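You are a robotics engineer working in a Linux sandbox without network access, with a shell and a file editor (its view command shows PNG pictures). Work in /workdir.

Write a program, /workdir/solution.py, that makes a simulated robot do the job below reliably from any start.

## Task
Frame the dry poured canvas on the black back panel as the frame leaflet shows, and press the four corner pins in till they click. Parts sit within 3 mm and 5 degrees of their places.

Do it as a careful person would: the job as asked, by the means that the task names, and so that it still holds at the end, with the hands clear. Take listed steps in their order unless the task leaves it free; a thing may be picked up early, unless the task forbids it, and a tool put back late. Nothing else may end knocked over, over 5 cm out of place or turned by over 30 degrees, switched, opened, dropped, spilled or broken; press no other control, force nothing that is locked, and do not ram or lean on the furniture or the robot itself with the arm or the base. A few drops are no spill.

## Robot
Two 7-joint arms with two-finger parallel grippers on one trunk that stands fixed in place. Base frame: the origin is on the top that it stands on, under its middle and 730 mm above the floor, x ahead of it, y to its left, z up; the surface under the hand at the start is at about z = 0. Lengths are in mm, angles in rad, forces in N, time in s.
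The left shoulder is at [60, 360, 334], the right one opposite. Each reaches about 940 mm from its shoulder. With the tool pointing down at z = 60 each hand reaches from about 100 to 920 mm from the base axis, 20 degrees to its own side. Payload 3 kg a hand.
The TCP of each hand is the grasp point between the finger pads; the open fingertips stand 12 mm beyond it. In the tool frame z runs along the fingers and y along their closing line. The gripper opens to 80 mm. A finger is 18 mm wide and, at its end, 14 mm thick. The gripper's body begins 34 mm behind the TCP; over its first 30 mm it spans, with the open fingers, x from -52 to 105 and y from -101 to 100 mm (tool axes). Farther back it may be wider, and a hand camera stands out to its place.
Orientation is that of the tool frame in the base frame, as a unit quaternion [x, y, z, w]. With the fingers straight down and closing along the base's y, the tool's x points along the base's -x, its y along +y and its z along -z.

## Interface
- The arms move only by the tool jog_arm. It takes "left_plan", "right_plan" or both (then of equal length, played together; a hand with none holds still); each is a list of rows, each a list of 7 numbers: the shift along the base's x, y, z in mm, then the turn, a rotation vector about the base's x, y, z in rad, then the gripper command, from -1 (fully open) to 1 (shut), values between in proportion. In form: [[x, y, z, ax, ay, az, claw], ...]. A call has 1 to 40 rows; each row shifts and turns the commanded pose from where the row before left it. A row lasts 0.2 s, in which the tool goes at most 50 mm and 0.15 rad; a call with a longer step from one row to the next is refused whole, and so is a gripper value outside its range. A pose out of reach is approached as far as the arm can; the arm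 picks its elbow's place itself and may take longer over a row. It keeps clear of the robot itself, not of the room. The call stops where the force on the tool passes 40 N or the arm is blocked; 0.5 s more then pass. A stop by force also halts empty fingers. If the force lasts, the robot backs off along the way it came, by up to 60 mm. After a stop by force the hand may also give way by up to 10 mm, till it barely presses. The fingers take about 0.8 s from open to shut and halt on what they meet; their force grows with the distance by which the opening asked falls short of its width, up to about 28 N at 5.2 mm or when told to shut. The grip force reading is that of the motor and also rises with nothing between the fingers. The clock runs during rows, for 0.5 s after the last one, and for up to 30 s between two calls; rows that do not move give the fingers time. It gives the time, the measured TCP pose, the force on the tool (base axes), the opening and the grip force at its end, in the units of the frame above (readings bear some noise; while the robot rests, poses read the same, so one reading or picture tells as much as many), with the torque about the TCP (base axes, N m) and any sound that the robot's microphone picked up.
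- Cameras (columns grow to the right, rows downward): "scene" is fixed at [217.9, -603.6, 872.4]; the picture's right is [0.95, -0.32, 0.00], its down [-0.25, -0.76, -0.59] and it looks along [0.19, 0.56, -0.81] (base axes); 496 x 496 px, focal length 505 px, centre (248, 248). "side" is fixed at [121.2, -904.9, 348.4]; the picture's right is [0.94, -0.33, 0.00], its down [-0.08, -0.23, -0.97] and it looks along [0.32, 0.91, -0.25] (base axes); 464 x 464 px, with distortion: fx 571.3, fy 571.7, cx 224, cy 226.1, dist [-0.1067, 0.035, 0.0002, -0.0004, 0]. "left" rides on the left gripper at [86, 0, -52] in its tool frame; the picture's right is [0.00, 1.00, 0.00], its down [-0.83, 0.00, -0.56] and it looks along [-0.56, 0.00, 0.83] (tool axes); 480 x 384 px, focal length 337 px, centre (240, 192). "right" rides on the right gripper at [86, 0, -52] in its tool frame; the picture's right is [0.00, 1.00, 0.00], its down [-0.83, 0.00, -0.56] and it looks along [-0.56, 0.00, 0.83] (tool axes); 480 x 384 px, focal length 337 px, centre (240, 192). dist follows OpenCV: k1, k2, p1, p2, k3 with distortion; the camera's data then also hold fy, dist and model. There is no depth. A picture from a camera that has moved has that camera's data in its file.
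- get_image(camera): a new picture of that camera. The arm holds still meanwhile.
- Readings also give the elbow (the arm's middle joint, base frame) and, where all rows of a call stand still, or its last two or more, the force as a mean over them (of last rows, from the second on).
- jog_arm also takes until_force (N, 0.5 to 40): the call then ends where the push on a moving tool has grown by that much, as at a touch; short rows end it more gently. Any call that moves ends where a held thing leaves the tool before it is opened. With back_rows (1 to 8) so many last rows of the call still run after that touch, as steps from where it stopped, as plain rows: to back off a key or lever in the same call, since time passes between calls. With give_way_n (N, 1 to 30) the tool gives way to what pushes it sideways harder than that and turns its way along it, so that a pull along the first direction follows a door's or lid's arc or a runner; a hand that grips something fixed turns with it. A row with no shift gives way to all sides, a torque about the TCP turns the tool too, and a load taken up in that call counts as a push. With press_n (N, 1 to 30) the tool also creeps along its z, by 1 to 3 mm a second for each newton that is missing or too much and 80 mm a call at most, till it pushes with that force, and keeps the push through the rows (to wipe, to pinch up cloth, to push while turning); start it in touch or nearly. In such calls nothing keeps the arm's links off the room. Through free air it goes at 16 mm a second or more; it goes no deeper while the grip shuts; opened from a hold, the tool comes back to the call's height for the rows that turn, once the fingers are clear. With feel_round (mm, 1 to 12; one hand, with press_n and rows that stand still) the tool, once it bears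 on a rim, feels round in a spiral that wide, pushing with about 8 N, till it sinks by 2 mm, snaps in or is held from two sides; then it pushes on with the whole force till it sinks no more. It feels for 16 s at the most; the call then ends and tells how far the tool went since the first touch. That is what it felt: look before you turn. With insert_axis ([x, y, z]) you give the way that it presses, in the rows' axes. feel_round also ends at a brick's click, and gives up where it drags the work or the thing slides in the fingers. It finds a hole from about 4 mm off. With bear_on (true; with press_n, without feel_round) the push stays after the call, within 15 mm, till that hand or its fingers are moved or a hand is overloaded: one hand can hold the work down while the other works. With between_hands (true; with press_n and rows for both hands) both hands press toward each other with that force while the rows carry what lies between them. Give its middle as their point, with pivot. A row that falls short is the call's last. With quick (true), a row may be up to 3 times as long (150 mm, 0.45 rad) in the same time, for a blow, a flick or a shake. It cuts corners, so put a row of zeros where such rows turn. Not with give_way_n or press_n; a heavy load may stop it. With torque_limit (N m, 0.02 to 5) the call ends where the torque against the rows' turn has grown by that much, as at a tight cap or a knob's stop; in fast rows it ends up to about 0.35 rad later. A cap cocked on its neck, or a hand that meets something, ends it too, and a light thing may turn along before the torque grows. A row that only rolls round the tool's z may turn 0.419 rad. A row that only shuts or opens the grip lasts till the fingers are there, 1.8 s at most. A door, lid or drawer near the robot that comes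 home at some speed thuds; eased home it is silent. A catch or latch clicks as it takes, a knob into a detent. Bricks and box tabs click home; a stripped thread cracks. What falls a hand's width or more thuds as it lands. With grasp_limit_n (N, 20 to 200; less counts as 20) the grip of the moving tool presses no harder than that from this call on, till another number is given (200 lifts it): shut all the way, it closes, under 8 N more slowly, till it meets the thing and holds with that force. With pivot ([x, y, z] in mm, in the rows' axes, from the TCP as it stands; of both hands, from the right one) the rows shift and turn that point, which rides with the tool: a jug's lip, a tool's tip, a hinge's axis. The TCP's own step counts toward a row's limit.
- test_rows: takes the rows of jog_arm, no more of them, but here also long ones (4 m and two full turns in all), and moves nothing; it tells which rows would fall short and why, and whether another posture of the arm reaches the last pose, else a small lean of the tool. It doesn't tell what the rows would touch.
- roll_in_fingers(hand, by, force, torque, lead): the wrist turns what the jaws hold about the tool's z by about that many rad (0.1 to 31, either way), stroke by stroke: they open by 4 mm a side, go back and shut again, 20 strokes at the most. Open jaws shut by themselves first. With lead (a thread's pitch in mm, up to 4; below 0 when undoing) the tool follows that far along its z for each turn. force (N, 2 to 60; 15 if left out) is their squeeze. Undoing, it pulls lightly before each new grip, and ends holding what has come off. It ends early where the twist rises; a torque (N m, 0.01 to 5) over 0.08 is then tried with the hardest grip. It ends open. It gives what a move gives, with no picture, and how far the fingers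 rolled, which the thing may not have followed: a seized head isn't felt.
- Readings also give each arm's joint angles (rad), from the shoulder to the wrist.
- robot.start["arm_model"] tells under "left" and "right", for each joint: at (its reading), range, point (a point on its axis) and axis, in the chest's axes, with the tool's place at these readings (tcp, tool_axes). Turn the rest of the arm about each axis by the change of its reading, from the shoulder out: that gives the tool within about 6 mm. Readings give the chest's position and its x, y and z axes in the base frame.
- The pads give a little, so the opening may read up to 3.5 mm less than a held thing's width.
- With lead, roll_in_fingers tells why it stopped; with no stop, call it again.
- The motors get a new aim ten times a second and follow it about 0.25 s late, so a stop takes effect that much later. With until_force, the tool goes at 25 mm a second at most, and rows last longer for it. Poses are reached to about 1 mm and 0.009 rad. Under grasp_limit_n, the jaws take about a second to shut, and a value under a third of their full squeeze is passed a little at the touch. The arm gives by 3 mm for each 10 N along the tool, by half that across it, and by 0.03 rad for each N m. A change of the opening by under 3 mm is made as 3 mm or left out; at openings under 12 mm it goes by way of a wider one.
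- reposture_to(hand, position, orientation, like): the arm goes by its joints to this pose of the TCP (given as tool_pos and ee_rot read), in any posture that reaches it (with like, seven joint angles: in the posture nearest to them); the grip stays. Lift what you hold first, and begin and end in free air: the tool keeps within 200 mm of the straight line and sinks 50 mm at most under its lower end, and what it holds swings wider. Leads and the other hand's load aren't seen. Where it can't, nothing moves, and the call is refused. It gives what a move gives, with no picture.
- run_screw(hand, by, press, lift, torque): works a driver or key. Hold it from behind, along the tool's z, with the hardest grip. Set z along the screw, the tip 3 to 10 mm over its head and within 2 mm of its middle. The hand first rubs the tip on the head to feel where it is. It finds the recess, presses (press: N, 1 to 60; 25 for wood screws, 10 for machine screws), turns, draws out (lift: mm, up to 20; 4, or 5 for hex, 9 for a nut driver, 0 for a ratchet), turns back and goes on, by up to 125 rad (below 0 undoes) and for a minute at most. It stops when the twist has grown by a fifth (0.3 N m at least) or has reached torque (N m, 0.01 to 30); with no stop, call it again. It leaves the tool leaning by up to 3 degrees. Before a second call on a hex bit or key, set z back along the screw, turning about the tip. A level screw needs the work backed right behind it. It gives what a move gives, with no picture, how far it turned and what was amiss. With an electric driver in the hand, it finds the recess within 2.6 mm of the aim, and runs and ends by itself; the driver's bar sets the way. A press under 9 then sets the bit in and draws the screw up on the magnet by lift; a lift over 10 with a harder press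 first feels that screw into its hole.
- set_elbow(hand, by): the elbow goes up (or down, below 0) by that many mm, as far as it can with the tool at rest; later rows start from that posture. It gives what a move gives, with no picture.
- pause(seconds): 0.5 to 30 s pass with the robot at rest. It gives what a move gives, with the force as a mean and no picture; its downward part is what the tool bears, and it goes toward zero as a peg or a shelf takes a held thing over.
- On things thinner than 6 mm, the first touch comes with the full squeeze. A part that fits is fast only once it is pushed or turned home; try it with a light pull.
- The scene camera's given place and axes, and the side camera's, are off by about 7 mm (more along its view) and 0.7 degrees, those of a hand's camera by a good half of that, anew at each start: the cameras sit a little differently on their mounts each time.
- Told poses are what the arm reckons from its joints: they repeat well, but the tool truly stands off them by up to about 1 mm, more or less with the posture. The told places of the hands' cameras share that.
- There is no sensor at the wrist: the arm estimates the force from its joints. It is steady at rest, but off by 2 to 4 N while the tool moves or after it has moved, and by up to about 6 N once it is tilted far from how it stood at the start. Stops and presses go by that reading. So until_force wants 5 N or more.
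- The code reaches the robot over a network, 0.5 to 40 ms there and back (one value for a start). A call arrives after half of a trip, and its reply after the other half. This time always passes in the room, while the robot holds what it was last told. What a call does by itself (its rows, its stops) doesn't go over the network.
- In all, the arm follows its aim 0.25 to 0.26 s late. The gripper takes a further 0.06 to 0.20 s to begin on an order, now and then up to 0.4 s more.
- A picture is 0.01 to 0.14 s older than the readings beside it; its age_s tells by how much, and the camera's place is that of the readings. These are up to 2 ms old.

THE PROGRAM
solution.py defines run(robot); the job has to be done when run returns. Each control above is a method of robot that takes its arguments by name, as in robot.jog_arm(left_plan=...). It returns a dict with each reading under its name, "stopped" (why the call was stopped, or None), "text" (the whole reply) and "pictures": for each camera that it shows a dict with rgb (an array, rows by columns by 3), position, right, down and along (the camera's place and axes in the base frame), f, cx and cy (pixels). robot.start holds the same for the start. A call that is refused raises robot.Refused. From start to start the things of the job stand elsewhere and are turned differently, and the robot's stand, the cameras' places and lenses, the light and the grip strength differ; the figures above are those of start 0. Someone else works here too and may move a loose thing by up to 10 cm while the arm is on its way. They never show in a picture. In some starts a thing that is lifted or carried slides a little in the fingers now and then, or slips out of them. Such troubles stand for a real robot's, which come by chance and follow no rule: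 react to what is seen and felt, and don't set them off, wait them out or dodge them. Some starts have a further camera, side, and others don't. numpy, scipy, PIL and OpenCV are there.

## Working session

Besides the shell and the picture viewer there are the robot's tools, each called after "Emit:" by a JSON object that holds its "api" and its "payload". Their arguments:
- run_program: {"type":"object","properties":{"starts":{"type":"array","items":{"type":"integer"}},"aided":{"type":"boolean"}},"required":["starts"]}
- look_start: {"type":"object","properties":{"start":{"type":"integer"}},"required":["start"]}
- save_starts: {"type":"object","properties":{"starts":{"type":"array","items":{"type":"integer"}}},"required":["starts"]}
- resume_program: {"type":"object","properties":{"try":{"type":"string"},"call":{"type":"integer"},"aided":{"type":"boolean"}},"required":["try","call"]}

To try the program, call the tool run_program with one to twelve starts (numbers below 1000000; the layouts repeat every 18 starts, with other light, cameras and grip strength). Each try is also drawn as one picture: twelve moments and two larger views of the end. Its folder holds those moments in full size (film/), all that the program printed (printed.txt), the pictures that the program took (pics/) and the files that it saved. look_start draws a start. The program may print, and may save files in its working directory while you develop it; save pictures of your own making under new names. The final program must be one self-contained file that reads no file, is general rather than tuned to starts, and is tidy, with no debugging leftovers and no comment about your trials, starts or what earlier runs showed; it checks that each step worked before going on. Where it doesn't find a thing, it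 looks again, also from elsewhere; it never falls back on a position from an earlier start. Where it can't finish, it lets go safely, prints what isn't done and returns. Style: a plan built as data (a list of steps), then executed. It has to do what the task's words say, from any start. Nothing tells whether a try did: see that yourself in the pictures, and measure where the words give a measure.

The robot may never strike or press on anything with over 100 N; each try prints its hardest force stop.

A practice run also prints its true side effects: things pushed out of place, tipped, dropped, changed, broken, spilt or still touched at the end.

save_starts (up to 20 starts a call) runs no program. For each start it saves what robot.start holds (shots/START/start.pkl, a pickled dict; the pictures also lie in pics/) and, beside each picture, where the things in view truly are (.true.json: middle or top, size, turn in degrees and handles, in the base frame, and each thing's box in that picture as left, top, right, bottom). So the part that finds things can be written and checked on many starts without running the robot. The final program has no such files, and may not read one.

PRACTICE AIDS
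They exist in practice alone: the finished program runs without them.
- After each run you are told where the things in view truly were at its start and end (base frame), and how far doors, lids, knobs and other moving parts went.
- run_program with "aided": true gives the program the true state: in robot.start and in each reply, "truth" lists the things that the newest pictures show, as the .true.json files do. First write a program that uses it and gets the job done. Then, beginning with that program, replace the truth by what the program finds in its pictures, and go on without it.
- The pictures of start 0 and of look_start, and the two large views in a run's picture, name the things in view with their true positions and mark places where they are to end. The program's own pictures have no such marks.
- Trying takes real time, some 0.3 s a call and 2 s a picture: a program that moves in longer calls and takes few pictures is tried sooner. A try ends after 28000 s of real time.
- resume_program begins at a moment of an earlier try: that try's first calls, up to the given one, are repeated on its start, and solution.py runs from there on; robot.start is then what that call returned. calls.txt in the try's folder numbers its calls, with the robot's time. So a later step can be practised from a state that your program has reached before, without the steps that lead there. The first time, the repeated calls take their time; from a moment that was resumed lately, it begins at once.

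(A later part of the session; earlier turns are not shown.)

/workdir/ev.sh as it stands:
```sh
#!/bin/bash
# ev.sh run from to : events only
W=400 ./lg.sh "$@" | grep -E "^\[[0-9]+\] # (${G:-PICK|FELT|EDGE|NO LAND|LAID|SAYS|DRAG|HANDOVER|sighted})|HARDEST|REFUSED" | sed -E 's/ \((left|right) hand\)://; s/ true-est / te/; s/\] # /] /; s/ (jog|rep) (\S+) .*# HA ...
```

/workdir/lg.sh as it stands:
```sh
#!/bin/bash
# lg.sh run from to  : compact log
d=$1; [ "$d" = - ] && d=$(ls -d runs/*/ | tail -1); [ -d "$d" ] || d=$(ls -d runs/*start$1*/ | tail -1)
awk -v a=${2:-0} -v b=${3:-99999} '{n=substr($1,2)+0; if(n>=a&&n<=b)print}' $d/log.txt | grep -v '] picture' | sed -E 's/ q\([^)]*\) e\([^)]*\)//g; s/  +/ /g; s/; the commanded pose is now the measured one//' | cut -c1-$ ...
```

Emit:
{"api": "run_program", "payload": {"starts": [195,184,185,192,191,183], "aided": true}}

```text
start 195: the program ran to its end; ended at 1153 s after 773 calls; force stops 0; side effects: none; picture: runs/035_start195/film.png
truly, at the start (base frame, mm): canvas spacer middle [293.0, -332.0, 25.0], turned -90.0 degrees; canvas spacer middle [238.0, -332.0, 25.0], turned -90.0 degrees; dry poured canvas middle [413.0, -332.0, 51.0], turned -90.0 degrees; lower frame rail middle [373.0, 122.0, 29.0], turned -1.0 degrees; upper frame rail middle [353.0, 171.0, 29.0], turned 0.0 degrees; lower frame rail middle [353.0, 229.0, 29.0], turned 0.0 degrees; upper frame rail middle [353.0, 287.0, 29.0], turned 0.0 degrees; corner pin middle [273.0, -438.0, 12.0], turned -88.0 degrees; corner pin middle [223.0, -172.0, 17.0], turned 148.0 degrees; corner pin middle [170.0, -319.0, 5.0], turned -17.0 degrees; corner pin middle [489.0, -87.0, 17.0], turned -26.0 degrees; frame leaflet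 middle [611.0, -137.0, 133.0], turned -90.0 degrees; framing board middle [353.0, -52.0, 28.0], turned -90.0 degrees; back panel middle [353.0, -52.0, 21.0], turned -90.0 degrees; folded purple paint shirt middle [339.0, -557.0, 31.0], turned -89.0 degrees; folded teal paint shirt middle [338.0, -565.0, 10.0], turned -91.0 degrees
truly, at the end (base frame, mm): canvas spacer middle [393.0, -53.0, 34.0], turned -90.0 degrees; canvas spacer middle [315.0, -52.0, 34.0], turned 90.0 degrees; dry poured canvas middle [354.0, -53.0, 46.0], turned -91.0 degrees; lower frame rail middle [264.0, -52.0, 38.0], turned 90.0 degrees; upper frame rail middle [354.0, 38.0, 38.0], turned 0.0 degrees; lower frame rail middle [444.0, -52.0, 38.0], turned 90.0 degrees; upper frame rail middle [354.0, -143.0, 38.0], turned -180.0 degrees; corner pin middle [264.0, 38.0, 40.0], turned 30.0 degrees; corner pin middle [444.0, 37.0, 39.0], turned 105.0 degrees; corner pin middle [264.0, -142.0, 39.0], turned -60.0 degrees; corner pin middle [444.0, -143.0, 40.0], turned -90.0 degrees
The canvas is framed.

start 184: the program ran to its end; ended at 752 s after 525 calls; force stops 1, the hardest at 40 N; side effects: none; picture: runs/035_start184/film.png
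truly, at the start (base frame, mm): canvas spacer middle [293.0, -332.0, 25.0], turned -90.0 degrees; canvas spacer middle [194.0, -296.0, 21.0], turned -71.0 degrees; dry poured canvas middle [413.0, -332.0, 51.0], turned -90.0 degrees; lower frame rail middle [191.0, -58.0, 26.0], turned 69.0 degrees; upper frame rail middle [311.0, 135.0, 29.0], turned 0.0 degrees; lower frame rail middle [353.0, 229.0, 29.0], turned 0.0 degrees; upper frame rail middle [353.0, 287.0, 29.0], turned 0.0 degrees; corner pin middle [535.0, -84.0, 5.0], turned -164.0 degrees; corner pin middle [358.0, -175.0, 21.0], turned -139.0 degrees; corner pin middle [353.0, 84.0, 17.0], turned 6.0 degrees; corner pin middle [233.0, -180.0, 17.0], turned 160.0 degrees; frame leaflet middle [645.0, -55.0, 133.0], turned -89.0 degrees; folded purple paint shirt middle [339.0, -557.0, 31.0], turned -89.0 degrees; back panel middle [353.0, -52.0, 21.0], turned -90.0 degrees
truly, at the end (base frame, mm): canvas spacer middle [391.0, -52.0, 34.0], turned -90.0 degrees; canvas spacer middle [314.0, -51.0, 34.0], turned 90.0 degrees; dry poured canvas middle [352.0, -51.0, 46.0], turned -90.0 degrees; lower frame rail middle [191.0, -58.0, 26.0], turned 69.0 degrees; upper frame rail middle [311.0, 135.0, 29.0], turned 0.0 degrees; lower frame rail middle [353.0, 229.0, 29.0], turned 0.0 degrees; upper frame rail middle [353.0, 287.0, 29.0], turned 0.0 degrees; corner pin middle [293.0, -353.0, 17.0], turned -7.0 degrees; corner pin middle [365.0, -175.0, 21.0], turned -23.0 degrees; corner pin middle [353.0, 84.0, 17.0], turned 6.0 degrees; corner pin middle [472.0, 149.0, 17.0], turned 22.0 degrees; framing board middle [353.0, -52.0, 28.0], turned -90.0 degrees; back panel middle [352.0, -51.0, 21.0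], turned -90.0 degrees; frame leaflet middle [645.0, -55.0, 133.0], turned -89.0 degrees; folded purple paint shirt middle [339.0, -557.0, 31.0], turned -89.0 degrees; folded teal paint shirt middle [338.0, -565.0, 10.0], turned -91.0 degrees
s in corners if not arm.pass_to(T, angles)), None)
                                                        ~~~~~~~~~~~^^^^^^^^^^^
  File "solution.py", line 965, in pass_to
    return not self.move(goal, speed=15 if self.load else 35)
               ~~~~~~~~~^^^^^^^^^^^^^^^^^^^^^^^^^^^^^^^^^^^^^
  File "solution.py", line 920, in move
    return drive({self: poses}, speed, **options)
  File "solution.py", line 998, in drive
    reply = first.robot.jog_arm(**{f"{arm.name}_plan": rows[arm][k:k + MOST_ROWS] for arm in paths}, **options)
  File "solution.py", line 2235, in call
    try: r=getattr(s.r,name)(**k)
           ~~~~~~~~~~~~~~~~~^^^^^
           ~~~~~~~~~~~~^^
Refused: -1.1568795070000464 is not a number from -1 to 1

start 185: the program ran to its end; ended at 1649 s after 1125 calls; force stops 0; side effects: none; picture: runs/035_start185/film.png
truly, at the start (base frame, mm): canvas spacer middle [293.0, -332.0, 25.0], turned -90.0 degrees; canvas spacer middle [271.0, -185.0, 25.0], turned 179.0 degrees; dry poured canvas middle [413.0, -332.0, 51.0], turned -90.0 degrees; lower frame rail middle [238.0, 136.0, 29.0], turned 169.0 degrees; upper frame rail middle [258.0, 74.0, 29.0], turned 179.0 degrees; lower frame rail middle [392.0, 226.0, 29.0], turned -3.0 degrees; upper frame rail middle [303.0, 287.0, 29.0], turned -6.0 degrees; corner pin middle [209.0, 20.0, 15.0], turned 154.0 degrees; corner pin middle [232.0, -215.0, 17.0], turned 85.0 degrees; corner pin middle [185.0, -353.0, 5.0], turned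 163.0 degrees; corner pin middle [478.0, -17.0, 21.0], turned 41.0 degrees; frame leaflet middle [630.0, -40.0, 133.0], turned -88.0 degrees; folded purple paint shirt middle [339.0, -557.0, 31.0], turned -89.0 degrees; folded teal paint shirt middle [338.0, -565.0, 10.0], turned -91.0 degrees; framing board middle [353.0, -52.0, 28.0], turned -90.0 degrees; back panel middle [353.0, -52.0, 21.0], turned -90.0 degrees
truly, at the end (base frame, mm): canvas spacer middle [314.0, -53.0, 34.0], turned -89.0 degrees; canvas spacer middle [392.0, -52.0, 34.0], turned -89.0 degrees; dry poured canvas middle [353.0, -53.0, 46.0], turned -89.0 degrees; lower frame rail middle [263.0, -54.0, 38.0], turned -89.0 degrees; upper frame rail middle [351.0, 38.0, 38.0], turned 1.0 degrees; lower frame rail middle [443.0, -51.0, 38.0], turned -89.0 degrees; upper frame rail middle [354.0, -142.0, 38.0], turned -179.0 degrees; corner pin middle [442.0, 39.0, 40.0], turned 43.0 degrees; corner pin middle [444.0, -141.0, 40.0], turned -90.0 degrees; corner pin middle [262.0, 36.0, 40.0], turned 174.0 degrees; corner pin middle [264.0, -144.0, 40.0], turned -88.0 degrees
The canvas is framed.

start 192: the program ran to its end; ended at 380 s after 265 calls; force stops 0; side effects: none; picture: runs/035_start192/film.png
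truly, at the start (base frame, mm): canvas spacer middle [525.0, -186.0, 10.0], turned 87.0 degrees; canvas spacer middle [192.0, -160.0, 21.0], turned 73.0 degrees; dry poured canvas middle [413.0, -182.0, 51.0], turned -90.0 degrees; lower frame rail middle [298.0, 254.0, 29.0], turned 17.0 degrees; upper frame rail middle [353.0, 321.0, 29.0], turned 0.0 degrees; lower frame rail middle [353.0, 379.0, 29.0], turned 0.0 degrees; upper frame rail middle [290.0, 448.0, 29.0], turned -169.0 degrees; corner pin middle [276.0, -279.0, 17.0], turned -104.0 degrees; corner pin middle [396.0, -28.0, 17.0], turned -67.0 degrees; corner pin middle [343.0, -33.0, 17.0], turned -90.0 degrees; corner pin middle [511.0, 37.0, 12.0], turned 28.0 degrees; frame leaflet middle [650.0, 74.0, 133.0], turned -91.0 degrees; yellow paint shirt middle [369.0, 621.0, 36.0], its own corners (two of the hem, then the upper outer ends) [[373.0, 542.0, 5.0], [365.0, 614.0, 5.0], [467.0, 670.0, 5.0], [292.0, 566.0, 5.0]], the middle of its top edge [392.0, 705.0, 9.0], 20% lying open; laundry tray middle [378.0, 618.0, 25.0], turned 0.0 degrees; framing board middle [353.0, 98.0, 28.0], turned -90.0 degrees; back panel middle [353.0, 98.0, 21.0], turned -90.0 degrees
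truly, at the end (base frame, mm): canvas spacer middle [391.0, 99.0, 34.0], turned -90.0 degrees; canvas spacer middle [314.0, 98.0, 34.0], turned 90.0 degrees; dry poured canvas middle [353.0, 98.0, 46.0], turned -90.0 degrees; lower frame rail middle [298.0, 254.0, 29.0], turned 17.0 degrees; upper frame rail middle [353.0, 321.0, 29.0], turned 0.0 degrees; lower frame rail middle [353.0, 379.0, 29.0], turned 0.0 degrees; upper frame rail middle [290.0, 448.0, 29.0], turned -169.0 degrees; corner pin middle [276.0, -279.0, 17.0], turned -104.0 degrees; corner pin middle [396.0, -28.0, 17.0], turned -67.0 degrees; corner pin middle [343.0, -33.0, 17.0], turned -90.0 degrees; corner pin middle [511.0, 37.0, 12.0], turned 28.0 degrees; framing board middle [353.0, 98.0, 28.0], turned -90.0 degrees; back panel middle [353.0, 98.0, 21.0], turned -90.0 degrees; frame leaflet middle [650.0, 74.0, 133.0], turned -91.0 degrees; folded purple paint shirt middle [339.0, -407.0, 31.0], turned -89.0 degrees; folded teal paint shirt middle [338.0, -415.0, 10.0], turned -91.0 degrees
s in corners if not arm.pass_to(T, angles)), None)
                                                        ~~~~~~~~~~~^^^^^^^^^^^
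  File "solution.py", line 965, in pass_to
    return not self.move(goal, speed=15 if self.load else 35)
               ~~~~~~~~~^^^^^^^^^^^^^^^^^^^^^^^^^^^^^^^^^^^^^
  File "solution.py", line 920, in move
    return drive({self: poses}, speed, **options)
  File "solution.py", line 998, in drive
    reply = first.robot.jog_arm(**{f"{arm.name}_plan": rows[arm][k:k + MOST_ROWS] for arm in paths}, **options)
  File "solution.py", line 2235, in call
    try: r=getattr(s.r,name)(**k)
           ~~~~~~~~~~~~~~~~~^^^^^
           ~~~~~~~~~~~~^^
Refused: -1.4318795070000467 is not a number from -1 to 1

start 191: the program ran to its end; ended at 1479 s after 1015 calls; force stops 0; side effects: none; picture: runs/035_start191/film.png
truly, at the start (base frame, mm): canvas spacer middle [243.0, -282.0, 25.0], turned -90.0 degrees; canvas spacer middle [188.0, -282.0, 25.0], turned -90.0 degrees; dry poured canvas middle [363.0, -282.0, 51.0], turned -90.0 degrees; lower frame rail middle [303.0, 163.0, 29.0], turned 0.0 degrees; upper frame rail middle [303.0, 221.0, 29.0], turned 0.0 degrees; lower frame rail middle [303.0, 279.0, 29.0], turned 0.0 degrees; upper frame rail middle [303.0, 337.0, 29.0], turned 0.0 degrees; corner pin middle [446.0, 10.0, 16.0], turned 30.0 degrees; corner pin middle [140.0, -242.0, 5.0], turned 173.0 degrees; corner pin middle [231.0, -120.0, 17.0], turned 47.0 degrees; corner pin middle [378.0, -160.0, 40.0], turned -90.0 degrees; frame leaflet middle [592.0, -27.0, 133.0], turned -90.0 degrees; folded purple paint shirt middle [289.0, -507.0, 31.0], turned -89.0 degrees; folded teal paint shirt middle [288.0, -515.0, 10.0], turned -91.0 degrees; back panel middle [303.0, -2.0, 21.0], turned -90.0 degrees; framing board middle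 [303.0, -2.0, 28.0], turned -90.0 degrees
truly, at the end (base frame, mm): canvas spacer middle [342.0, -2.0, 34.0], turned -89.0 degrees; canvas spacer middle [264.0, -3.0, 35.0], turned 91.0 degrees; dry poured canvas middle [304.0, -1.0, 46.0], turned -89.0 degrees; lower frame rail middle [393.0, -1.0, 38.0], turned 91.0 degrees; upper frame rail middle [302.0, 88.0, 38.0], turned 1.0 degrees; lower frame rail middle [213.0, -4.0, 38.0], turned -89.0 degrees; upper frame rail middle [304.0, -93.0, 38.0], turned 1.0 degrees; corner pin middle [392.0, 89.0, 40.0], turned -72.0 degrees; corner pin middle [214.0, -94.0, 40.0], turned -59.0 degrees; corner pin middle [212.0, 86.0, 40.0], turned -74.0 degrees; corner pin middle [394.0, -91.0, 40.0], turned 13.0 degrees
The canvas is framed.

start 183: the program ran to its end; ended at 294 s after 212 calls; force stops 0; side effects: none; picture: runs/035_start183/film.png
truly, at the start (base frame, mm): canvas spacer middle [293.0, -332.0, 25.0], turned -90.0 degrees; canvas spacer middle [218.0, -262.0, 25.0], turned 100.0 degrees; dry poured canvas middle [413.0, -332.0, 51.0], turned -90.0 degrees; lower frame rail middle [353.0, 113.0, 29.0], turned 0.0 degrees; upper frame rail middle [492.0, -23.0, 29.0], turned 86.0 degrees; lower frame rail middle [353.0, 229.0, 29.0], turned 0.0 degrees; upper frame rail middle [285.0, 303.0, 29.0], turned 168.0 degrees; corner pin middle [211.0, -152.0, 17.0], turned 155.0 degrees; corner pin middle [373.0, -185.0, 17.0], turned -82.0 degrees; corner pin middle [399.0, -233.0, 17.0], turned -70.0 degrees; corner pin middle [536.0, -170.0, 5.0], turned 171.0 degrees; frame leaflet middle [643.0, 25.0, 133.0], turned -90.0 degrees; folded purple paint shirt middle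 [339.0, -557.0, 31.0], turned -89.0 degrees; framing board middle [353.0, -52.0, 28.0], turned -90.0 degrees; back panel middle [353.0, -52.0, 21.0], turned -90.0 degrees; folded teal paint shirt middle [338.0, -565.0, 10.0], turned -91.0 degrees
truly, at the end (base frame, mm): canvas spacer middle [314.0, -53.0, 34.0], turned -90.0 degrees; canvas spacer middle [392.0, -53.0, 34.0], turned 90.0 degrees; dry poured canvas middle [354.0, -52.0, 46.0], turned -90.0 degrees; lower frame rail middle [353.0, 113.0, 29.0], turned 0.0 degrees; upper frame rail middle [492.0, -23.0, 29.0], turned 86.0 degrees; lower frame rail middle [353.0, 229.0, 29.0], turned 0.0 degrees; upper frame rail middle [285.0, 303.0, 29.0], turned 168.0 degrees; corner pin middle [211.0, -152.0, 17.0], turned 154.0 degrees; corner pin middle [373.0, -185.0, 17.0], turned -82.0 degrees; corner pin middle [399.0, -233.0, 17.0], turned -70.0 degrees; corner pin middle [536.0, -170.0, 5.0], turned 171.0 degrees; frame leaflet middle [643.0, 25.0, 133.0], turned -90.0 degrees; framing board middle [353.0, -52.0, 28.0], turned -90.0 degrees; back panel middle [353.0, -52.0, 21.0], turned -90.0 degrees
s in corners if not arm.pass_to(T, angles)), None)
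                                                        ~~~~~~~~~~~^^^^^^^^^^^
  File "solution.py", line 965, in pass_to
    return not self.move(goal, speed=15 if self.load else 35)
               ~~~~~~~~~^^^^^^^^^^^^^^^^^^^^^^^^^^^^^^^^^^^^^
  File "solution.py", line 920, in move
    return drive({self: poses}, speed, **options)
  File "solution.py", line 998, in drive
    reply = first.robot.jog_arm(**{f"{arm.name}_plan": rows[arm][k:k + MOST_ROWS] for arm in paths}, **options)
  File "solution.py", line 2235, in call
    try: r=getattr(s.r,name)(**k)
           ~~~~~~~~~~~~~~~~~^^^^^
           ~~~~~~~~~~~~^^
Refused: -1.4318795070000467 is not a number from -1 to 1
```

```bash
cd /workdir; for s in 184 192 183; do echo == $s; G='PICK|NO LAND|LAID|SAYS|DRAG|HANDOVER|END' W=170 ./ev.sh $s; done
```

```text
== 184
[72] PICK spacer [ -60.3 -279.4 24. ] L1.1(o0/p0 k0 d0.1)
[117] DRAG spacer [-159.6 -243.7 20.6] [array([ 0., 20.]), array([-7., 19.]), array([ 7., -19.])]
[143] PICK spacer [-162.7 -231. 12.3] L10.8(o34/p-30 k10 d0.3)
[191] PICK spacer [-40.7 -0.9 39.7] L0.2(o0/p0 k0 d0.1)
[278] PICK pin [-120.4 -127.9 17.2] R5.6(l-23fs k0 d4.0)
[303] LAID [120.1 199.9 16.8]
[316] PICK pin [ 6.2 -124. 20.5] R10.0(l-23fs k40 d4.0)
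[325] SAYS Trying again: the right arm stopped short (stopped in row 3 the force on the tool passed its limit at 40 N (the readings are from after the stop)).
[352] PICK pin [181.7 -32. 5.5] L9.1(l0E k0 d4.0)
[382] reposture_to free_pins/free_one/lay_down/pass_to/swing REFUSED it found no way there; nothing moved [ 296. -334. 106.] [ 1.3 0.9 -0. 1.3 -0.2 1.1 1.4]
[391] LAID [ -60.2 -300.6 16.6]
[403] PICK pin [ 11.8 -121.8 22.7] L6.3(l-8s k10 d4.0)
[410] SAYS Trying again: the fingers missed a pin.
[422] PICK pin [ 13.1 -122.6 21.9] L6.5(l-8fs k0 d4.0)
[430] SAYS Trying again: the fingers missed a pin.
[445] PICK pin [ 12.5 -122.5 21.5] L7.1(l-8s k0 d4.0)
[454] SAYS Trying again: the fingers missed a pin.
[471] PICK pin [ 12.6 -123.5 20.9] R7.5(l-8fs k0 d4.0)
[480] SAYS Trying again: the fingers missed a pin.
[497] PICK pin [ 12.3 -122.8 21.1] L8.1(l-8fs k0 d4.0)
[506] SAYS Trying again: the fingers missed a pin.
[523] PICK pin [ 12.3 -123.4 21.3] R8.2(l0E k10 d4.0)
[523] jog_arm take/pass_to REFUSED -1.1568795070000464 is not a number from -1 to 1 0 0
[523] END cpu 210 real 677
== 192
[76] PICK spacer [-161.4 -258.1 19.7] R1.7(o16/p-25 k0 d0.4)
[116] PICK spacer [ 172.3 -284.5 9.5] R11.9(o-37/p0 k20 d8.0)
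[145] HANDOVER True
[156] LAID [-179.8 -200.3 13.7]
[171] PICK spacer [-179.6 -200.8 11.8] R1.7(o3/p15 k10 d0.2)
[263] PICK pin [ 43.4 -125.9 17.2] R6.8(l0E k10 d4.0)
[264] jog_arm free_pins/free_one/take/pass_to REFUSED -1.4318795070000467 is not a number from -1 to 1 0 0
[264] END cpu 109 real 432
== 183
[74] PICK spacer [ -60.1 -280.1 24.2] L1.1(o0/p0 k0 d0.1)
[115] PICK spacer [-135.2 -210.1 24.3] L3.2(o37/p0 k0 d0.0)
[210] PICK pin [ 182.9 -118.1 5.8] R7.9(l0E k10 d4.0)
[211] jog_arm free_pins/free_one/take/pass_to REFUSED -1.4318795070000467 is not a number from -1 to 1 0 0
[211] END cpu 100 real 344
```

```bash
cd /workdir && for s in 195 185 191; do echo == $s; G='PICK|NO LAND|LAID|SAYS|DRAG|HANDOVER|END|FELT|EDGE|HARDEST' W=150 ./ev.sh $s; done
```

```text
== 195
[72] PICK spacer [ -61.6 -280. 24.1] L1.1(o0/p0 k0 d0.1)
[104] FELT spacer True [8.2, 8.1, 8.2] end [-0.7 1.1 3.1] depth 3.0
[125] PICK spacer [-116.2 -279.6 24.2] L5.5(o59/p-30 k0 d0.3)
[148] FELT spacer True [] end [0.2 0.5 3.1] depth 3.0
[222] DRAG sweep [-183.8 -266.6 5.3]
[237] PICK lower rail [ 1.4 280.7 28.8] L0.8(o56/p-15 k0 d4.0)
[267] LAID [-30.1 275.2 28.9]
[277] DRAG swept True [-188.1 -155.9 5.2]
[292] PICK lower rail [ 20.9 173.9 28.7] R1.3(o-27/p-10 k0 d0.3)
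[319] FELT lower rail True [9.8, 9.0, 9.8] end [-0.7 1.6 3.7] depth 3.0
[342] PICK lower rail [-29.1 275.6 28.7] R2.6(o-24/p0 k0 d0.5)
[361] FELT lower rail True [] end [0.7 0.4 4. ] depth 3.9
[387] PICK upper rail [ 0.8 222.9 28.6] L1.1(o-27/p-15 k0 d0.3)
[407] EDGE [0.8 0. 0. ]
[409] FELT upper rail True [] end [0.3 1.1 3.4] depth 3.0
[431] PICK upper rail [ 1.1 338.7 28.4] L1.8(o38/p-10 k0 d0.8)
[452] EDGE None
[466] EDGE [1.4 0. 0. ]
[468] FELT upper rail True [] end [ 0.3 -0.6 3.6] depth 3.0
[490] PICK pin [ -81.4 -385.4 11.5] L6.9(l32 k0 d1.1)
[493] reposture_to take/pass_to/swing REFUSED it found no way there; nothing moved [ 262. -423. 62.] [ 1.3 1.1 0. 1. 0.1 0.8 -2.7]
[513] FELT pin True [] end [ 0.6 -1.1 29.4] depth 30.0
[535] PICK pin [135.1 -35.9 17.4] L5.7(l0E k0 d4.0)
[553] LAID [ 90.6 175. 17.3]
[566] PICK pin [ 90.4 174.8 17.5] R1.5(l39 k0 d0.2)
[590] FELT pin True [] end [-0.6 0.2 30.5] depth 30.0
[615] PICK pin [-130.6 -119. 17.3] L6.2(l12 k0 d4.0)
[640] LAID [ 89.9 174.7 17.2]
[648] PICK pin [ 89.2 173.2 17.4] L2.0(l32 k0 d1.3)
[667] FELT pin True [] end [-0.4 -0.3 29.9] depth 30.0
[689] PICK pin [-188. -156.1 5.3] L7.9(l0E k0 d4.0)
[721] LAID [ 59.7 199.6 17.3]
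[734] PICK pin [ 60.8 197.7 17.1] R2.4(l52 k0 d0.6)
[756] FELT pin True [] end [-0.1 0.4 29.2] depth 30.0
[772] SAYS The canvas is framed.
[772] END cpu 262 real 956
== 185
[72] PICK spacer [ -81.7 -133. 24.6] L1.3(o-40/p-10 k0 d0.3)
[91] FELT spacer True [] end [-0. 0.4 3.7] depth 3.0
[111] PICK spacer [ -59.9 -280. 24.3] L1.1(o0/p0 k0 d0.1)
[134] FELT spacer True [9.7] end [0.9 0.7 2.8] depth 3.0
[205] DRAG sweep [-168.4 -300.6 5. ]
[219] PICK lower rail [ 39.3 277.6 29. ] L1.6(o57/p-30 k0 d4.0)
[249] LAID [ 0.3 249.7 30.5]
[258] SAYS Trying again: a pin is not where it was.
[291] DRAG sweep [-168.1 -300.5 5.2]
[306] PICK lower rail [ 1.4 249.5 28.9] L1.3(o40/p-40 k0 d4.0)
[337] LAID [ 0.3 250. 31.3]
[346] SAYS Trying again: a pin is not where it was.
[445] DRAG sweep [-168.1 -300.6 5. ]
[460] PICK lower rail [ 1.6 249.8 28.8] L1.2(o57/p-30 k0 d4.0)
[485] SAYS Trying again: the left arm stopped short (stopped the held thing left the tool).
[511] PICK lower rail [ -0.4 248.7 28.9] R1.3(o24/p0 k0 d0.3)
[529] FELT lower rail True [] end [-0.2 0.3 5.2] depth 4.6
[552] PICK lower rail [-114.8 188.6 28.8] R1.6(o3/p18 k0 d0.6)
[572] FELT lower rail True [] end [-1. 0.1 3.8] depth 3.6
[598] PICK upper rail [-95. 125.9 28.7] L1.1(o-27/p-15 k0 d0.3)
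[612] reposture_to seat/pass_to/swing REFUSED it found no way there; nothing moved [377. 46. 100.] [ 1.1 0.2 -0.2 2.7 0.6 -0.1 -2.7]
[621] EDGE [-0.1 -0. 0. ]
[623] FELT upper rail True [] end [-0.4 -0.3 4. ] depth 3.0
[652] PICK upper rail [-50.2 339.5 28.9] R1.6(o-27/p-10 k0 d0.4)
[664] SAYS Trying again: the right arm stopped short (stopped the held thing left the tool).
[686] PICK upper rail [-29.8 309.1 28.6] L1.6(o20/p-18 k0 d0.6)
[706] EDGE None
[721] EDGE [0.6 0. 0. ]
[723] FELT upper rail True [] end [0.1 0.1 3.6] depth 3.0
[751] PICK pin [-144.5 72.4 15.3] R5.3(l0E k0 d4.0)
[778] SAYS Trying again: the right arm stopped short (stopped the held thing left the tool).
[801] PICK pin [-52.1 159.7 17.3] L4.9(l12 k0 d4.0)
[822] LAID [ 59.8 249.3 17. ]
[830] PICK pin [ 58.8 250.3 17.4] L1.3(l39 k0 d0.2)
[849] FELT pin True [] end [ 0.4 0.3 29.4] depth 30.0
[869] PICK pin [-121.1 -163. 17.4] L6.6(l0E k0 d4.0)
[890] LAID [ 90.3 175.5 17.5]
[903] PICK pin [ 90.9 175.8 17.3] R1.5(l39 k0 d0.2)
[926] FELT pin True [] end [-0.1 0.6 30.1] depth 30.0
[951] PICK pin [-168.1 -301. 4.9] L11.8(l0E k10 d4.0)
[954] reposture_to take/pass_to/swing REFUSED it found no way there; nothing moved [ 195. -336. 50.] [ 1.3 1.1 0. 1.1 0.3 1.3 -2.2]
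[987] SAYS Trying again: the left arm stopped short (stopped the held thing left the tool).
[1006] PICK pin [25.3 33.1 59.3] L1.2(l39 k0 d0.2)
[1027] FELT pin True [] end [ 0. -0.3 29.7] depth 30.0
[1052] PICK pin [123.9 35.4 20.8] R7.3(l0 k20 d4.0)
[1078] LAID [ -0.2 200.3 17.5]
[1091] PICK pin [ 5.1 196. 17.4] L1.5(l39 k0 d0.5)
[1109] FELT pin True [] end [-0.2 0.6 29.2] depth 30.0
[1123] SAYS The canvas is framed.
[1123] END cpu 428 real 1332
== 191
[75] PICK spacer [ -60.6 -279.5 24.3] L2.6(o37/p0 k0 d0.3)
[103] FELT spacer True [8.8, 9.2, 9.0] end [-0.5 0.7 3.1] depth 3.0
[123] PICK spacer [-115.5 -279.3 24.4] L5.9(o59/p-30 k0 d0.2)
[147] FELT spacer True [] end [-0.5 -0.6 3.5] depth 3.0
[214] DRAG sweep [ -72. -118.2 17.1]
[214] DRAG swept False [ -72. -118.2 17.1]
[215] PICK pin [ -72. -118.2 17.1] R13.9(l-8fs k40 d4.0)
[232] SAYS Trying again: the right arm stopped short (stopped the held thing left the tool).
[255] DRAG sweep [-162.8 -239.2 5.4]
[272] PICK lower rail [ 0.1 281.5 28.9] L0.8(o58/p-40 k0 d4.0)
[304] LAID [ -1. 275.2 28.9]
[314] DRAG swept True [-175.5 -131.8 5.9]
[330] PICK pin [-175.2 -132.5 5.3] R7.9(l-18s k0 d4.0)
[339] SAYS Trying again: the fingers missed a pin.
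[359] PICK lower rail [ 0.2 165.6 29. ] L1.4(o-3/p-18 k0 d0.6)
[378] FELT lower rail True [] end [0.3 0.4 4. ] depth 3.7
[404] PICK lower rail [ 0. 275. 28.6] R1.9(o24/p0 k0 d0.7)
[421] NO LANDING
[433] FELT lower rail True [] end [-0.2 -0.6 3.5] depth 3.0
[464] PICK upper rail [-46.2 217.4 28.9] R1.5(o24/p0 k0 d0.5)
[486] EDGE [-2.1 -0. 0. ]
[488] FELT upper rail True [] end [-0.1 1.2 3.8] depth 3.0
[510] PICK upper rail [ 0.7 338.4 28.2] R2.2(o-27/p-10 k0 d0.7)
[531] EDGE [2.3 0. 0. ]
[534] FELT upper rail True [] end [-0. -0.7 4. ] depth 3.0
[556] PICK pin [ 74.8 -158.8 39.8] R0.8(l80 k0 d0.0)
[573] FELT pin True [] end [-0.2 0.4 30.2] depth 30.0
[591] PICK pin [ 110.7 -213.5 17.3] R5.2(l0E k0 d4.0)
[624] LAID [ 0. 199.5 17.3]
[638] PICK pin [ 0.7 202.3 17.5] L2.6(l32 k0 d1.2)
[681] FELT pin False [41.6, 41.6, 41.6, 41.5, 41.7, 41.6, 41.6, 41.6, 41.7, 41.4, 41.6, 41.4] end [-0.1 5.8 41.4] depth 30.0
[712] FELT pin False [41.6, 41.4, 41.3, 41.3, 41.6, 41.2, 41.1, 41.0, 41.0, 41.1, 41.1, 40.8] end [-0.3 5.7 40.8] depth 30.0
[714] SAYS Trying again: a pin does not go into its seat.
[718] reposture_to recover/lay_down/pass_to/swing REFUSED it found no way there; nothing moved [375. 187. 50.] [0.4 0.2 0. 2.7 0.8 0.6 0.5]
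[726] LAID [ 59.8 174.6 19.2]
[734] PICK pin [ 58.2 173.2 17.7] L1.2(l39 k0 d0.2)
[745] reposture_to seat/pass_to/swing REFUSED it found no way there; nothing moved [219. 92. 151.] [ 0.7 -0.1 0. 2.8 0.9 1.1 -2.7]
[754] FELT pin True [] end [ 0.3 -0.4 30.1] depth 30.0
[786] PICK pin [143.6 12.6 16.1] L5.1(l-18s k0 d4.0)
[796] SAYS Trying again: the fingers missed a pin.
[815] PICK pin [144.3 12.2 15.8] R5.2(l-18s k0 d4.0)
[825] SAYS Trying again: the fingers missed a pin.
[844] PICK pin [143.7 13.5 16. ] L6.6(l-33fs k0 d4.0)
[872] LAID [ 30.7 225.4 17.4]
[884] PICK pin [ 31.2 224.1 17. ] R1.9(l39 k0 d0.5)
[906] FELT pin True [] end [-0.1 -0.6 29.9] depth 30.0
[930] PICK pin [-175.7 -131.7 5.5] L9.0(l0E k0 d4.0)
[958] LAID [120.5 199.7 18.3]
[966] PICK pin [121.2 198.4 17.2] L2.7(l32 k0 d1.8)
[983] reposture_to seat/pass_to/swing REFUSED it found no way there; nothing moved [ 216. -104. 120.] [ 1.3 0.8 -0. 1.6 -0.1 1.8 -3.2]
[995] FELT pin True [38.1] end [ 0.2 -1.4 30. ] depth 30.0
[1012] SAYS The canvas is framed.
[1012] END cpu 320 real 1178
```

```bash
cd /workdir && cat lq.sh ev.sh; ./lq.sh 184 310 326 | cut -c1-230; ./lq.sh 184 398 412 | cut -c1-230;  ./lq.sh 184 420 431 | cut -c1-230
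```

```text
#!/bin/bash
# lq.sh start from to : log with joints
d=$1; [ -d "$d" ] || d=$(ls -d runs/*start$1*/ | tail -1)
awk -v a=${2:-0} -v b=${3:-99999} '{n=substr($1,2)+0; if(n>=a&&n<=b)print}' $d/log.txt | grep -vE '\] picture|every row is in reach|STATE' | sed -E 's/ e\([^)]*\)//; s/ t=[0-9]+//; s/  +/ /g; s/inspect\/close_views\/two_views/insp/; s/; the commanded.*//; s/the force on the tool changed.*/TOUCH/; s/ \((left|right) hand\)//; s/true-est /te/' | cut -c1-${W:-170}
#!/bin/bash
# ev.sh run from to : events only
W=400 ./lg.sh "$@" | grep -E "^\[[0-9]+\] # (${G:-PICK|FELT|EDGE|NO LAND|LAID|SAYS|DRAG|HANDOVER|sighted})|HARDEST|REFUSED" | sed -E 's/ \((left|right) hand\)://; s/ true-est / te/; s/\] # /] /; s/ (jog|rep) (\S+) .*# HARDEST/ \2 HARDEST/' | cut -c1-${W:-150}
[310] jog free_pins/free_one/insp/pass_to R1 p(368.6 -191.8 109.5) F(0.4 0.7 -1.3) w79.9 q(0.5 -0.0 -0.1 2.8 0.6 0.6 0.6) 
[313] rep free_pins/free_one/insp/pass_to/swing R0 p(369.6 -149.3 104.8) F(0.2 1.4 0.1) w79.9 q(0.5 0.1 0.2 2.6 -0.2 0.7 -3.4) 
[314] jog free_pins/free_one/insp/pass_to R1 p(369.7 -149.5 104.8) F(0.4 1.1 0.2) w79.9 q(0.5 0.1 0.2 2.6 -0.2 0.7 -3.4) 
[315] # inspect pin 0.71 [ 0.1 1.9 -0.2 -0.9 -0.8 -0. ] te[-0.1 -0.3 0.5] tilt 93 at [ 6.2 -124. 20.5] misfit 116.9
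[316] # PICK pin [ 6.2 -124. 20.5] R10.0(l-23fs k40 d4.0)
[317] jog free_pins/free_one/take/set_gap R3 p(369.7 -149.4 104.8) F(0.3 1.2 0.1) w55.1 q(0.5 0.1 0.2 2.6 -0.2 0.7 -3.4) 
[318] rep free_pins/free_one/take/pass_to/swing R0 p(366.9 -174.7 108.7) F(-1.7 1.4 -1.1) w55.1 q(0.5 0.0 0.1 2.7 -0.2 0.7 -0.7) 
[319] jog free_pins/free_one/take/pass_to R1 p(366.8 -174.7 108.8) F(-1.6 1.3 -1.1) w55.1 q(0.5 0.0 0.1 2.7 -0.2 0.7 -0.7) 
[320] jog free_pins/free_one/take/pass_to R2 p(367.6 -174.3 58.8) F(1.7 -1.7 0.1) w55.1 q(0.5 0.2 0.1 2.7 -0.3 0.5 -0.6) 
[321] # last_look pin 0.74 [-0. -0.5 0. -0.5 0. -0. ] te[ 0.2 -0.6 0.5] tilt 93
[322] jog free_pins/free_one/take R3 p(367.4 -174.3 42.0) F(0.4 -0.7 0.6) w55.1 q(0.6 0.3 -0.0 2.7 -0.3 0.5 -0.6) 
[323] jog free_pins/free_one/take/touch {'until_force': 8} R4 p(367.4 -174.2 32.4) F(-1.9 -1.4 -0.2) w55.1 q(0.6 0.3 -0.0 2.6 -0.3 0.5 -0.6) 
[324] jog free_pins/free_one/take/set_gap R3 p(367.6 -173.2 36.2) F(-1.0 1.1 8.2) w3.8 q(0.6 0.3 -0.0 2.7 -0.3 0.5 -0.6) 
[325] jog free_pins/free_one/take R4 p(368.1 -173.4 38.6) F(-0.8 0.2 2.1) w0.0 q(0.6 0.3 -0.0 2.7 -0.3 0.5 -0.6) stopped in row 3: the force on the tool passed its limit 
[325] # SAYS Trying again: the right arm stopped short (stopped in row 3: the force on the tool passed its limit at 40 N (the readings are from after the stop)
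[326] jog free_pins/recover/set_gap R3 p(368.1 -173.4 38.5) F(-0.8 0.1 0.8) w8.1 q(0.6 0.3 -0.0 2.7 -0.3 0.5 -0.6) 
[400] rep insp/pass_to/swing L0 p(363.7 -178.0 112.1) F(-1.0 -0.1 -1.1) w79.9 q(1.0 0.5 0.0 1.9 -0.1 0.8 -0.6) 
[401] jog insp/pass_to L1 p(364.1 -177.5 112.2) F(-1.6 0.3 -0.8) w79.9 q(1.0 0.5 0.0 1.9 -0.1 0.8 -0.6) 
[402] # inspect pin 0.57 [-1.2 -0.5 -1. 1.4 -2.3 0.1] te[ 0.3 -1.4 -1.7] tilt 94 at [ 11.8 -121.8 22.7] misfit 109.7
[402] # sighted pin 0.60 [ 11.6 -121.9 22.3] up -0.07
[403] # PICK pin [ 11.8 -121.8 22.7] L6.3(l-8s k10 d4.0)
[404] jog take/set_gap L3 p(364.0 -177.4 112.1) F(-1.4 0.4 -0.8) w36.7 q(1.0 0.5 0.0 1.9 -0.1 0.8 -0.6) 
[405] jog take/pass_to L2 p(364.8 -178.6 85.1) F(-1.7 0.1 -0.7) w36.7 q(1.0 0.6 0.1 2.0 0.0 0.5 -0.6) 
[406] jog take/pass_to L1 p(365.2 -177.2 60.2) F(-0.9 0.6 0.5) w36.7 q(1.0 0.6 0.1 2.0 -0.0 0.5 -0.6) 
[407] # last_look pin 0.57 [ 0. -0. -2. -0.3 0. -0. ] te[-0.2 -3.3 -1.8] tilt 94
[408] jog take L2 p(365.1 -175.9 44.4) F(0.1 -0.1 1.1) w36.7 q(1.0 0.6 0.1 2.0 -0.0 0.4 -0.6) 
[409] jog take/touch {'until_force': 8} L4 p(365.7 -176.4 32.8) F(-0.1 0.5 -0.2) w36.7 q(1.0 0.7 0.1 2.0 -0.0 0.4 -0.6) 
[410] jog take/set_gap L3 p(365.7 -176.2 32.9) F(-0.2 0.6 0.0) w4.6 q(1.0 0.7 0.1 2.0 -0.0 0.4 -0.6) 
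[410] # SAYS Trying again: the fingers missed a pin.
[411] jog recover/set_gap L3 p(365.7 -176.2 32.8) F(-0.2 0.1 -0.3) w11.6 q(1.0 0.7 0.1 2.0 -0.0 0.4 -0.6) 
[412] jog recover L4 p(365.1 -176.3 61.0) F(0.3 -0.1 -0.9) w11.6 q(1.0 0.6 0.1 2.0 -0.0 0.5 -0.6) 
[420] jog insp/pass_to L1 p(397.4 -177.7 107.2) F(-0.4 -0.6 -0.3) w79.9 q(0.9 0.6 0.0 1.7 0.2 0.9 -2.3) 
[421] # inspect pin 0.56 [ 1.3 1. 2.6 -9.2 2.3 -0.6] te[ 0.5 -0.6 -0.4] tilt 95 at [ 12.5 -122.6 21.4] misfit 107.8
[421] # sighted pin 0.62 [ 13.1 -122.6 21.9] up -0.05
[422] # PICK pin [ 13.1 -122.6 21.9] L6.5(l-8fs k0 d4.0)
[423] jog take/set_gap L3 p(397.4 -177.8 107.1) F(-0.3 -0.6 -0.3) w31.3 q(0.9 0.6 0.0 1.7 0.2 0.9 -2.3) 
[424] rep take/pass_to/swing L0 p(365.5 -178.9 84.8) F(-0.1 0.2 -0.2) w31.3 q(0.7 0.6 0.4 2.0 -0.3 0.5 -3.5) 
[425] jog take/pass_to L1 p(366.0 -178.4 84.9) F(0.6 0.1 -1.1) w31.3 q(0.6 0.6 0.4 2.0 -0.3 0.6 -3.5) 
[426] jog take/pass_to L1 p(366.2 -178.7 59.6) F(-1.4 -1.1 -0.6) w31.3 q(0.6 0.7 0.4 2.0 -0.4 0.5 -3.5) 
[428] jog take L2 p(365.8 -179.4 44.2) F(-0.3 -0.9 0.0) w31.3 q(0.6 0.7 0.4 2.0 -0.4 0.5 -3.4) 
[429] jog take/touch {'until_force': 8} L4 p(366.4 -178.8 31.5) F(0.9 -0.5 -0.1) w31.3 q(0.6 0.7 0.4 2.0 -0.5 0.5 -3.4) 
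[430] jog take/set_gap L3 p(366.3 -178.8 31.5) F(0.9 -0.4 0.1) w4.6 q(0.6 0.7 0.4 2.0 -0.5 0.5 -3.4) 
[430] # SAYS Trying again: the fingers missed a pin.
[431] jog recover/set_gap L3 p(366.3 -178.7 31.5) F(1.0 -0.5 -0.2) w11.6 q(0.6 0.7 0.4 2.0 -0.5 0.5 -3.4) 
```

```bash
cd /workdir && ./lq.sh 191 326 340 | cut -c1-230; ./lq.sh 191 782 797 | cut -c1-230;  ./lq.sh 191 812 826 | cut -c1-230; ./lq.sh 191 842 856 | cut -c1-230
```

```text
[326] jog free_pins/free_one/insp/pass_to R1 p(167.8 -126.1 112.7) F(-1.4 -0.7 -1.4) w80.0 q(0.8 -0.1 0.1 2.8 0.4 0.9 0.3) 
[327] rep free_pins/free_one/insp/pass_to/swing R0 p(233.6 -51.3 181.3) F(-1.4 0.4 0.0) w80.0 q(1.0 -0.2 0.0 2.7 0.1 0.9 -2.9) 
[328] jog free_pins/free_one/insp/pass_to R1 p(233.7 -52.5 181.2) F(-1.4 1.5 0.2) w80.0 q(1.0 -0.2 0.0 2.7 0.1 0.9 -2.9) 
[329] # inspect pin 0.79 [ 0.7 0.2 0.6 -0.1 1.3 0. ] te[-0.7 -0.3 -0.3] tilt 83 at [-175.2 -132.5 5.3] misfit 119.9
[330] # PICK pin [-175.2 -132.5 5.3] R7.9(l-18s k0 d4.0)
[331] jog free_pins/free_one/take/set_gap R3 p(233.9 -52.1 181.1) F(-1.5 1.3 0.1) w22.4 q(1.0 -0.2 0.0 2.7 0.1 0.9 -2.9) 
[332] rep free_pins/free_one/take/pass_to/swing R0 p(237.9 -135.1 126.1) F(-2.1 0.5 0.0) w22.4 q(1.0 -0.1 0.0 2.8 -0.4 0.8 -3.5) 
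[333] jog free_pins/free_one/take/pass_to R1 p(238.0 -135.1 127.1) F(-2.4 0.4 -0.1) w22.4 q(1.0 -0.2 0.0 2.8 -0.4 0.8 -3.5) 
[334] rep free_pins/free_one/take/pass_to/swing R0 p(127.8 -134.5 46.9) F(-1.6 1.0 0.2) w22.4 q(1.3 0.1 0.0 2.9 -0.3 0.6 -3.2) 
[335] jog free_pins/free_one/take/pass_to R1 p(127.5 -135.4 46.9) F(-1.0 0.7 -0.1) w22.4 q(1.3 0.1 0.0 2.9 -0.3 0.6 -3.2) 
[336] # last_look pin 0.64 [ 0. -0.7 -0.4 0.3 0. 0. ] te[-0. -0.7 -0.3] tilt 83
[337] jog free_pins/free_one/take R3 p(127.0 -135.1 30.5) F(-2.0 -0.2 0.9) w22.4 q(1.3 0.2 0.0 2.9 -0.3 0.5 -3.2) 
[338] jog free_pins/free_one/take/touch {'until_force': 8} R5 p(127.6 -134.7 15.9) F(-2.3 -0.2 0.5) w22.4 q(1.3 0.2 0.0 2.9 -0.4 0.5 -3.1) 
[339] jog free_pins/free_one/take/set_gap R3 p(127.6 -134.8 15.9) F(-2.3 -0.4 0.4) w4.5 q(1.3 0.2 0.0 2.9 -0.4 0.5 -3.1) 
[339] # SAYS Trying again: the fingers missed a pin.
[340] jog free_pins/recover/set_gap R3 p(127.5 -134.8 16.4) F(-2.2 -0.9 0.3) w11.5 q(1.3 0.2 0.0 2.9 -0.4 0.5 -3.2) 
[782] rep insp/pass_to/swing L0 p(453.9 10.9 129.7) F(1.1 0.9 0.2) w80.0 q(0.7 0.3 0.0 2.4 -0.1 0.5 -2.7) 
[783] jog insp/pass_to L1 p(454.0 10.7 129.8) F(0.6 0.0 0.0) w80.0 q(0.7 0.2 0.0 2.4 -0.1 0.4 -2.7) 
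[784] jog insp/pass_to L1 p(454.2 11.8 104.5) F(1.1 0.6 1.2) w80.0 q(0.7 0.3 -0.0 2.4 -0.1 0.4 -2.7) 
[785] # inspect pin 0.77 [ 0.2 0.1 0.8 -0.6 -3.1 -0.3] te[ 0.5 -0.7 -1.1] tilt 112 at [143.6 12.6 16.1] misfit 118.2
[786] test first_within_reach/within_reach/reaches/verdict left hand would fall short: row 4, 5 (row 4: joint 7 at its end (1 is at the shoulder); short by 10.0 mm and 0.
[786] # PICK pin [143.6 12.6 16.1] L5.1(l-18s k0 d4.0)
[787] jog take/set_gap L3 p(454.0 11.9 104.6) F(1.1 0.5 1.2) w28.8 q(0.8 0.3 -0.0 2.4 -0.1 0.4 -2.7) 
[788] jog take/pass_to L1 p(454.2 11.8 129.7) F(1.2 -0.3 -0.2) w28.8 q(0.7 0.2 -0.0 2.4 -0.1 0.4 -2.7) 
[789] rep take/pass_to/swing L0 p(452.1 12.5 133.3) F(0.1 0.6 0.8) w28.8 q(0.7 0.3 0.0 2.3 0.1 0.6 0.9) 
[790] jog take/pass_to L1 p(452.1 12.6 133.3) F(0.2 0.6 0.8) w28.8 q(0.7 0.3 0.0 2.3 0.1 0.6 0.9) 
[791] rep take/pass_to/swing L0 p(452.1 12.2 53.6) F(-0.4 0.5 0.4) w28.8 q(0.7 0.5 0.0 2.3 0.1 0.5 0.9) 
[792] jog take/pass_to L1 p(451.9 12.3 53.7) F(-0.2 0.4 0.4) w28.8 q(0.7 0.5 0.0 2.3 0.1 0.5 0.9) 
[793] # last_look pin 0.83 [-0. -0.2 -0. -0.1 -0. -0. ] te[ 0.5 -0.6 -1.1] tilt 112
[794] jog take L3 p(451.8 12.4 36.5) F(1.6 0.2 2.0) w28.8 q(0.7 0.5 0.0 2.3 0.1 0.4 0.9) 
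[795] jog take/touch {'until_force': 8} L4 p(451.6 12.3 26.1) F(0.4 0.1 0.9) w28.8 q(0.7 0.5 0.0 2.2 0.1 0.4 0.9) 
[796] jog take/set_gap L3 p(451.5 12.3 26.1) F(-0.1 0.0 0.3) w4.2 q(0.7 0.5 0.0 2.3 0.1 0.4 0.9) 
[796] # SAYS Trying again: the fingers missed a pin.
[797] jog recover/set_gap L3 p(451.5 12.3 26.1) F(0.0 0.0 0.4) w11.2 q(0.7 0.5 0.0 2.3 0.1 0.4 0.9) 
[812] jog insp/pass_to R1 p(454.4 11.1 130.2) F(-0.6 -1.0 -0.3) w79.7 q(0.7 0.3 0.1 2.3 -0.2 0.5 -1.9) 
[813] jog insp/pass_to R1 p(454.2 12.4 105.2) F(-1.4 -0.9 -0.1) w79.7 q(0.7 0.4 0.0 2.3 -0.2 0.5 -1.9) 
[814] # inspect pin 0.82 [ 0. -0.4 0.6 -0.1 -0. -0.1] te[-0.1 0.7 0.2] tilt 112 at [144.3 12.2 15.8] misfit 118.9
[815] # PICK pin [144.3 12.2 15.8] R5.2(l-18s k0 d4.0)
[816] jog take/set_gap R3 p(454.4 11.9 104.9) F(-1.3 -1.2 -0.2) w29.4 q(0.7 0.4 0.0 2.3 -0.2 0.5 -1.9) 
[817] jog take/pass_to R1 p(453.8 11.1 129.5) F(-0.1 -0.4 0.0) w29.4 q(0.7 0.3 0.0 2.3 -0.2 0.5 -1.9) 
[818] rep take/pass_to/swing R0 p(452.6 12.0 133.0) F(-0.4 -0.6 0.0) w29.4 q(0.7 0.3 0.0 2.2 0.0 0.7 0.4) 
[819] jog take/pass_to R1 p(452.6 12.0 132.8) F(-0.2 -0.5 0.4) w29.4 q(0.7 0.3 0.0 2.2 0.0 0.7 0.4) 
[820] rep take/pass_to/swing R0 p(452.6 11.8 52.9) F(-1.2 -0.7 0.8) w29.4 q(0.7 0.5 0.0 2.2 0.0 0.5 0.4) 
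[821] jog take/pass_to R1 p(452.6 11.7 52.9) F(-1.5 -0.5 0.7) w29.4 q(0.7 0.5 0.0 2.2 0.0 0.5 0.4) 
[822] # last_look pin 0.78 [ 0. 0.1 -1. -0.3 0. -0. ] te[ 0.8 0.9 -0.2] tilt 112
[823] jog take R2 p(451.2 12.0 37.6) F(-0.8 -1.4 1.0) w29.4 q(0.7 0.5 0.0 2.2 0.0 0.5 0.4) 
[824] jog take/touch {'until_force': 8} R4 p(451.7 12.2 26.0) F(-1.3 -0.8 0.3) w29.4 q(0.7 0.6 0.0 2.2 0.0 0.5 0.4) 
[825] jog take/set_gap R3 p(451.6 12.1 26.1) F(-1.4 -0.8 0.3) w4.2 q(0.7 0.6 0.0 2.2 0.0 0.5 0.4) 
[825] # SAYS Trying again: the fingers missed a pin.
[826] jog recover/set_gap R3 p(451.6 12.1 26.1) F(-1.2 -0.8 0.3) w11.2 q(0.7 0.6 0.0 2.2 0.0 0.5 0.4) 
[842] jog insp/pass_to L1 p(454.0 12.7 104.7) F(0.6 -0.3 -0.5) w80.0 q(0.7 0.3 0.0 2.3 -0.2 0.5 -1.9) 
[843] # inspect pin 0.78 [-0.1 1.3 0.8 -0.6 -0.3 -0.4] te[ 0.5 -0.6 -0. ] tilt 112 at [143.7 13.5 16. ] misfit 117.3
[844] # PICK pin [143.7 13.5 16. ] L6.6(l-33fs k0 d4.0)
[845] jog take/set_gap L3 p(454.1 12.7 104.9) F(0.2 0.1 0.3) w21.8 q(0.7 0.3 0.0 2.3 -0.2 0.5 -1.9) 
[846] jog take/pass_to L2 p(444.5 8.4 83.3) F(0.3 -0.3 -0.2) w21.8 q(0.8 0.4 -0.0 2.3 -0.4 0.6 -1.8) 
[847] jog take/pass_to L1 p(444.1 7.9 59.1) F(1.3 0.5 0.1) w21.8 q(0.8 0.4 -0.0 2.3 -0.4 0.5 -1.7) 
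[848] # last_look pin 0.62 [-0. -0.3 -0.4 0.2 0. -0. ] te[ 0.8 -0.2 -0.2] tilt 112
[849] jog take L3 p(443.8 7.8 42.5) F(1.4 -0.1 0.6) w21.8 q(0.8 0.5 -0.1 2.2 -0.5 0.5 -1.7) 
[850] jog take/touch {'until_force': 8} L4 p(443.7 8.0 31.8) F(1.1 0.3 1.0) w21.8 q(0.8 0.5 -0.1 2.2 -0.5 0.5 -1.7) 
[851] jog take/set_gap L3 p(443.7 8.1 31.7) F(1.1 1.0 1.2) w4.5 q(0.8 0.5 -0.1 2.2 -0.5 0.5 -1.7) 
[852] jog take L4 p(443.3 8.2 43.7) F(2.3 0.0 -1.6) w4.5 q(0.8 0.5 -0.0 2.3 -0.5 0.5 -1.7) 
[853] jog take L4 p(443.4 8.0 68.4) F(1.7 0.4 -1.4) w4.5 q(0.8 0.4 -0.1 2.3 -0.4 0.5 -1.8) 
[854] # look_at_load pin 0.58 [-0.1 0.2 -0.2 0.4 0.2 -0. ] te[ 1.3 -0.3 -0.9] tilt 112
[855] test lay_down/within_reach/reaches/verdict left hand would fall short: row 4, 5 (row 4: joint 2, 7 at its end (1 is at the shoulder); short by 11.0 mm and 0.157 rad
[856] test lay_down/within_reach/reaches/verdict left hand would fall short: row 4, 5 (row 4: joint 7 at its end (1 is at the shoulder); short by 11.0 mm and 0.14 rad; an
```

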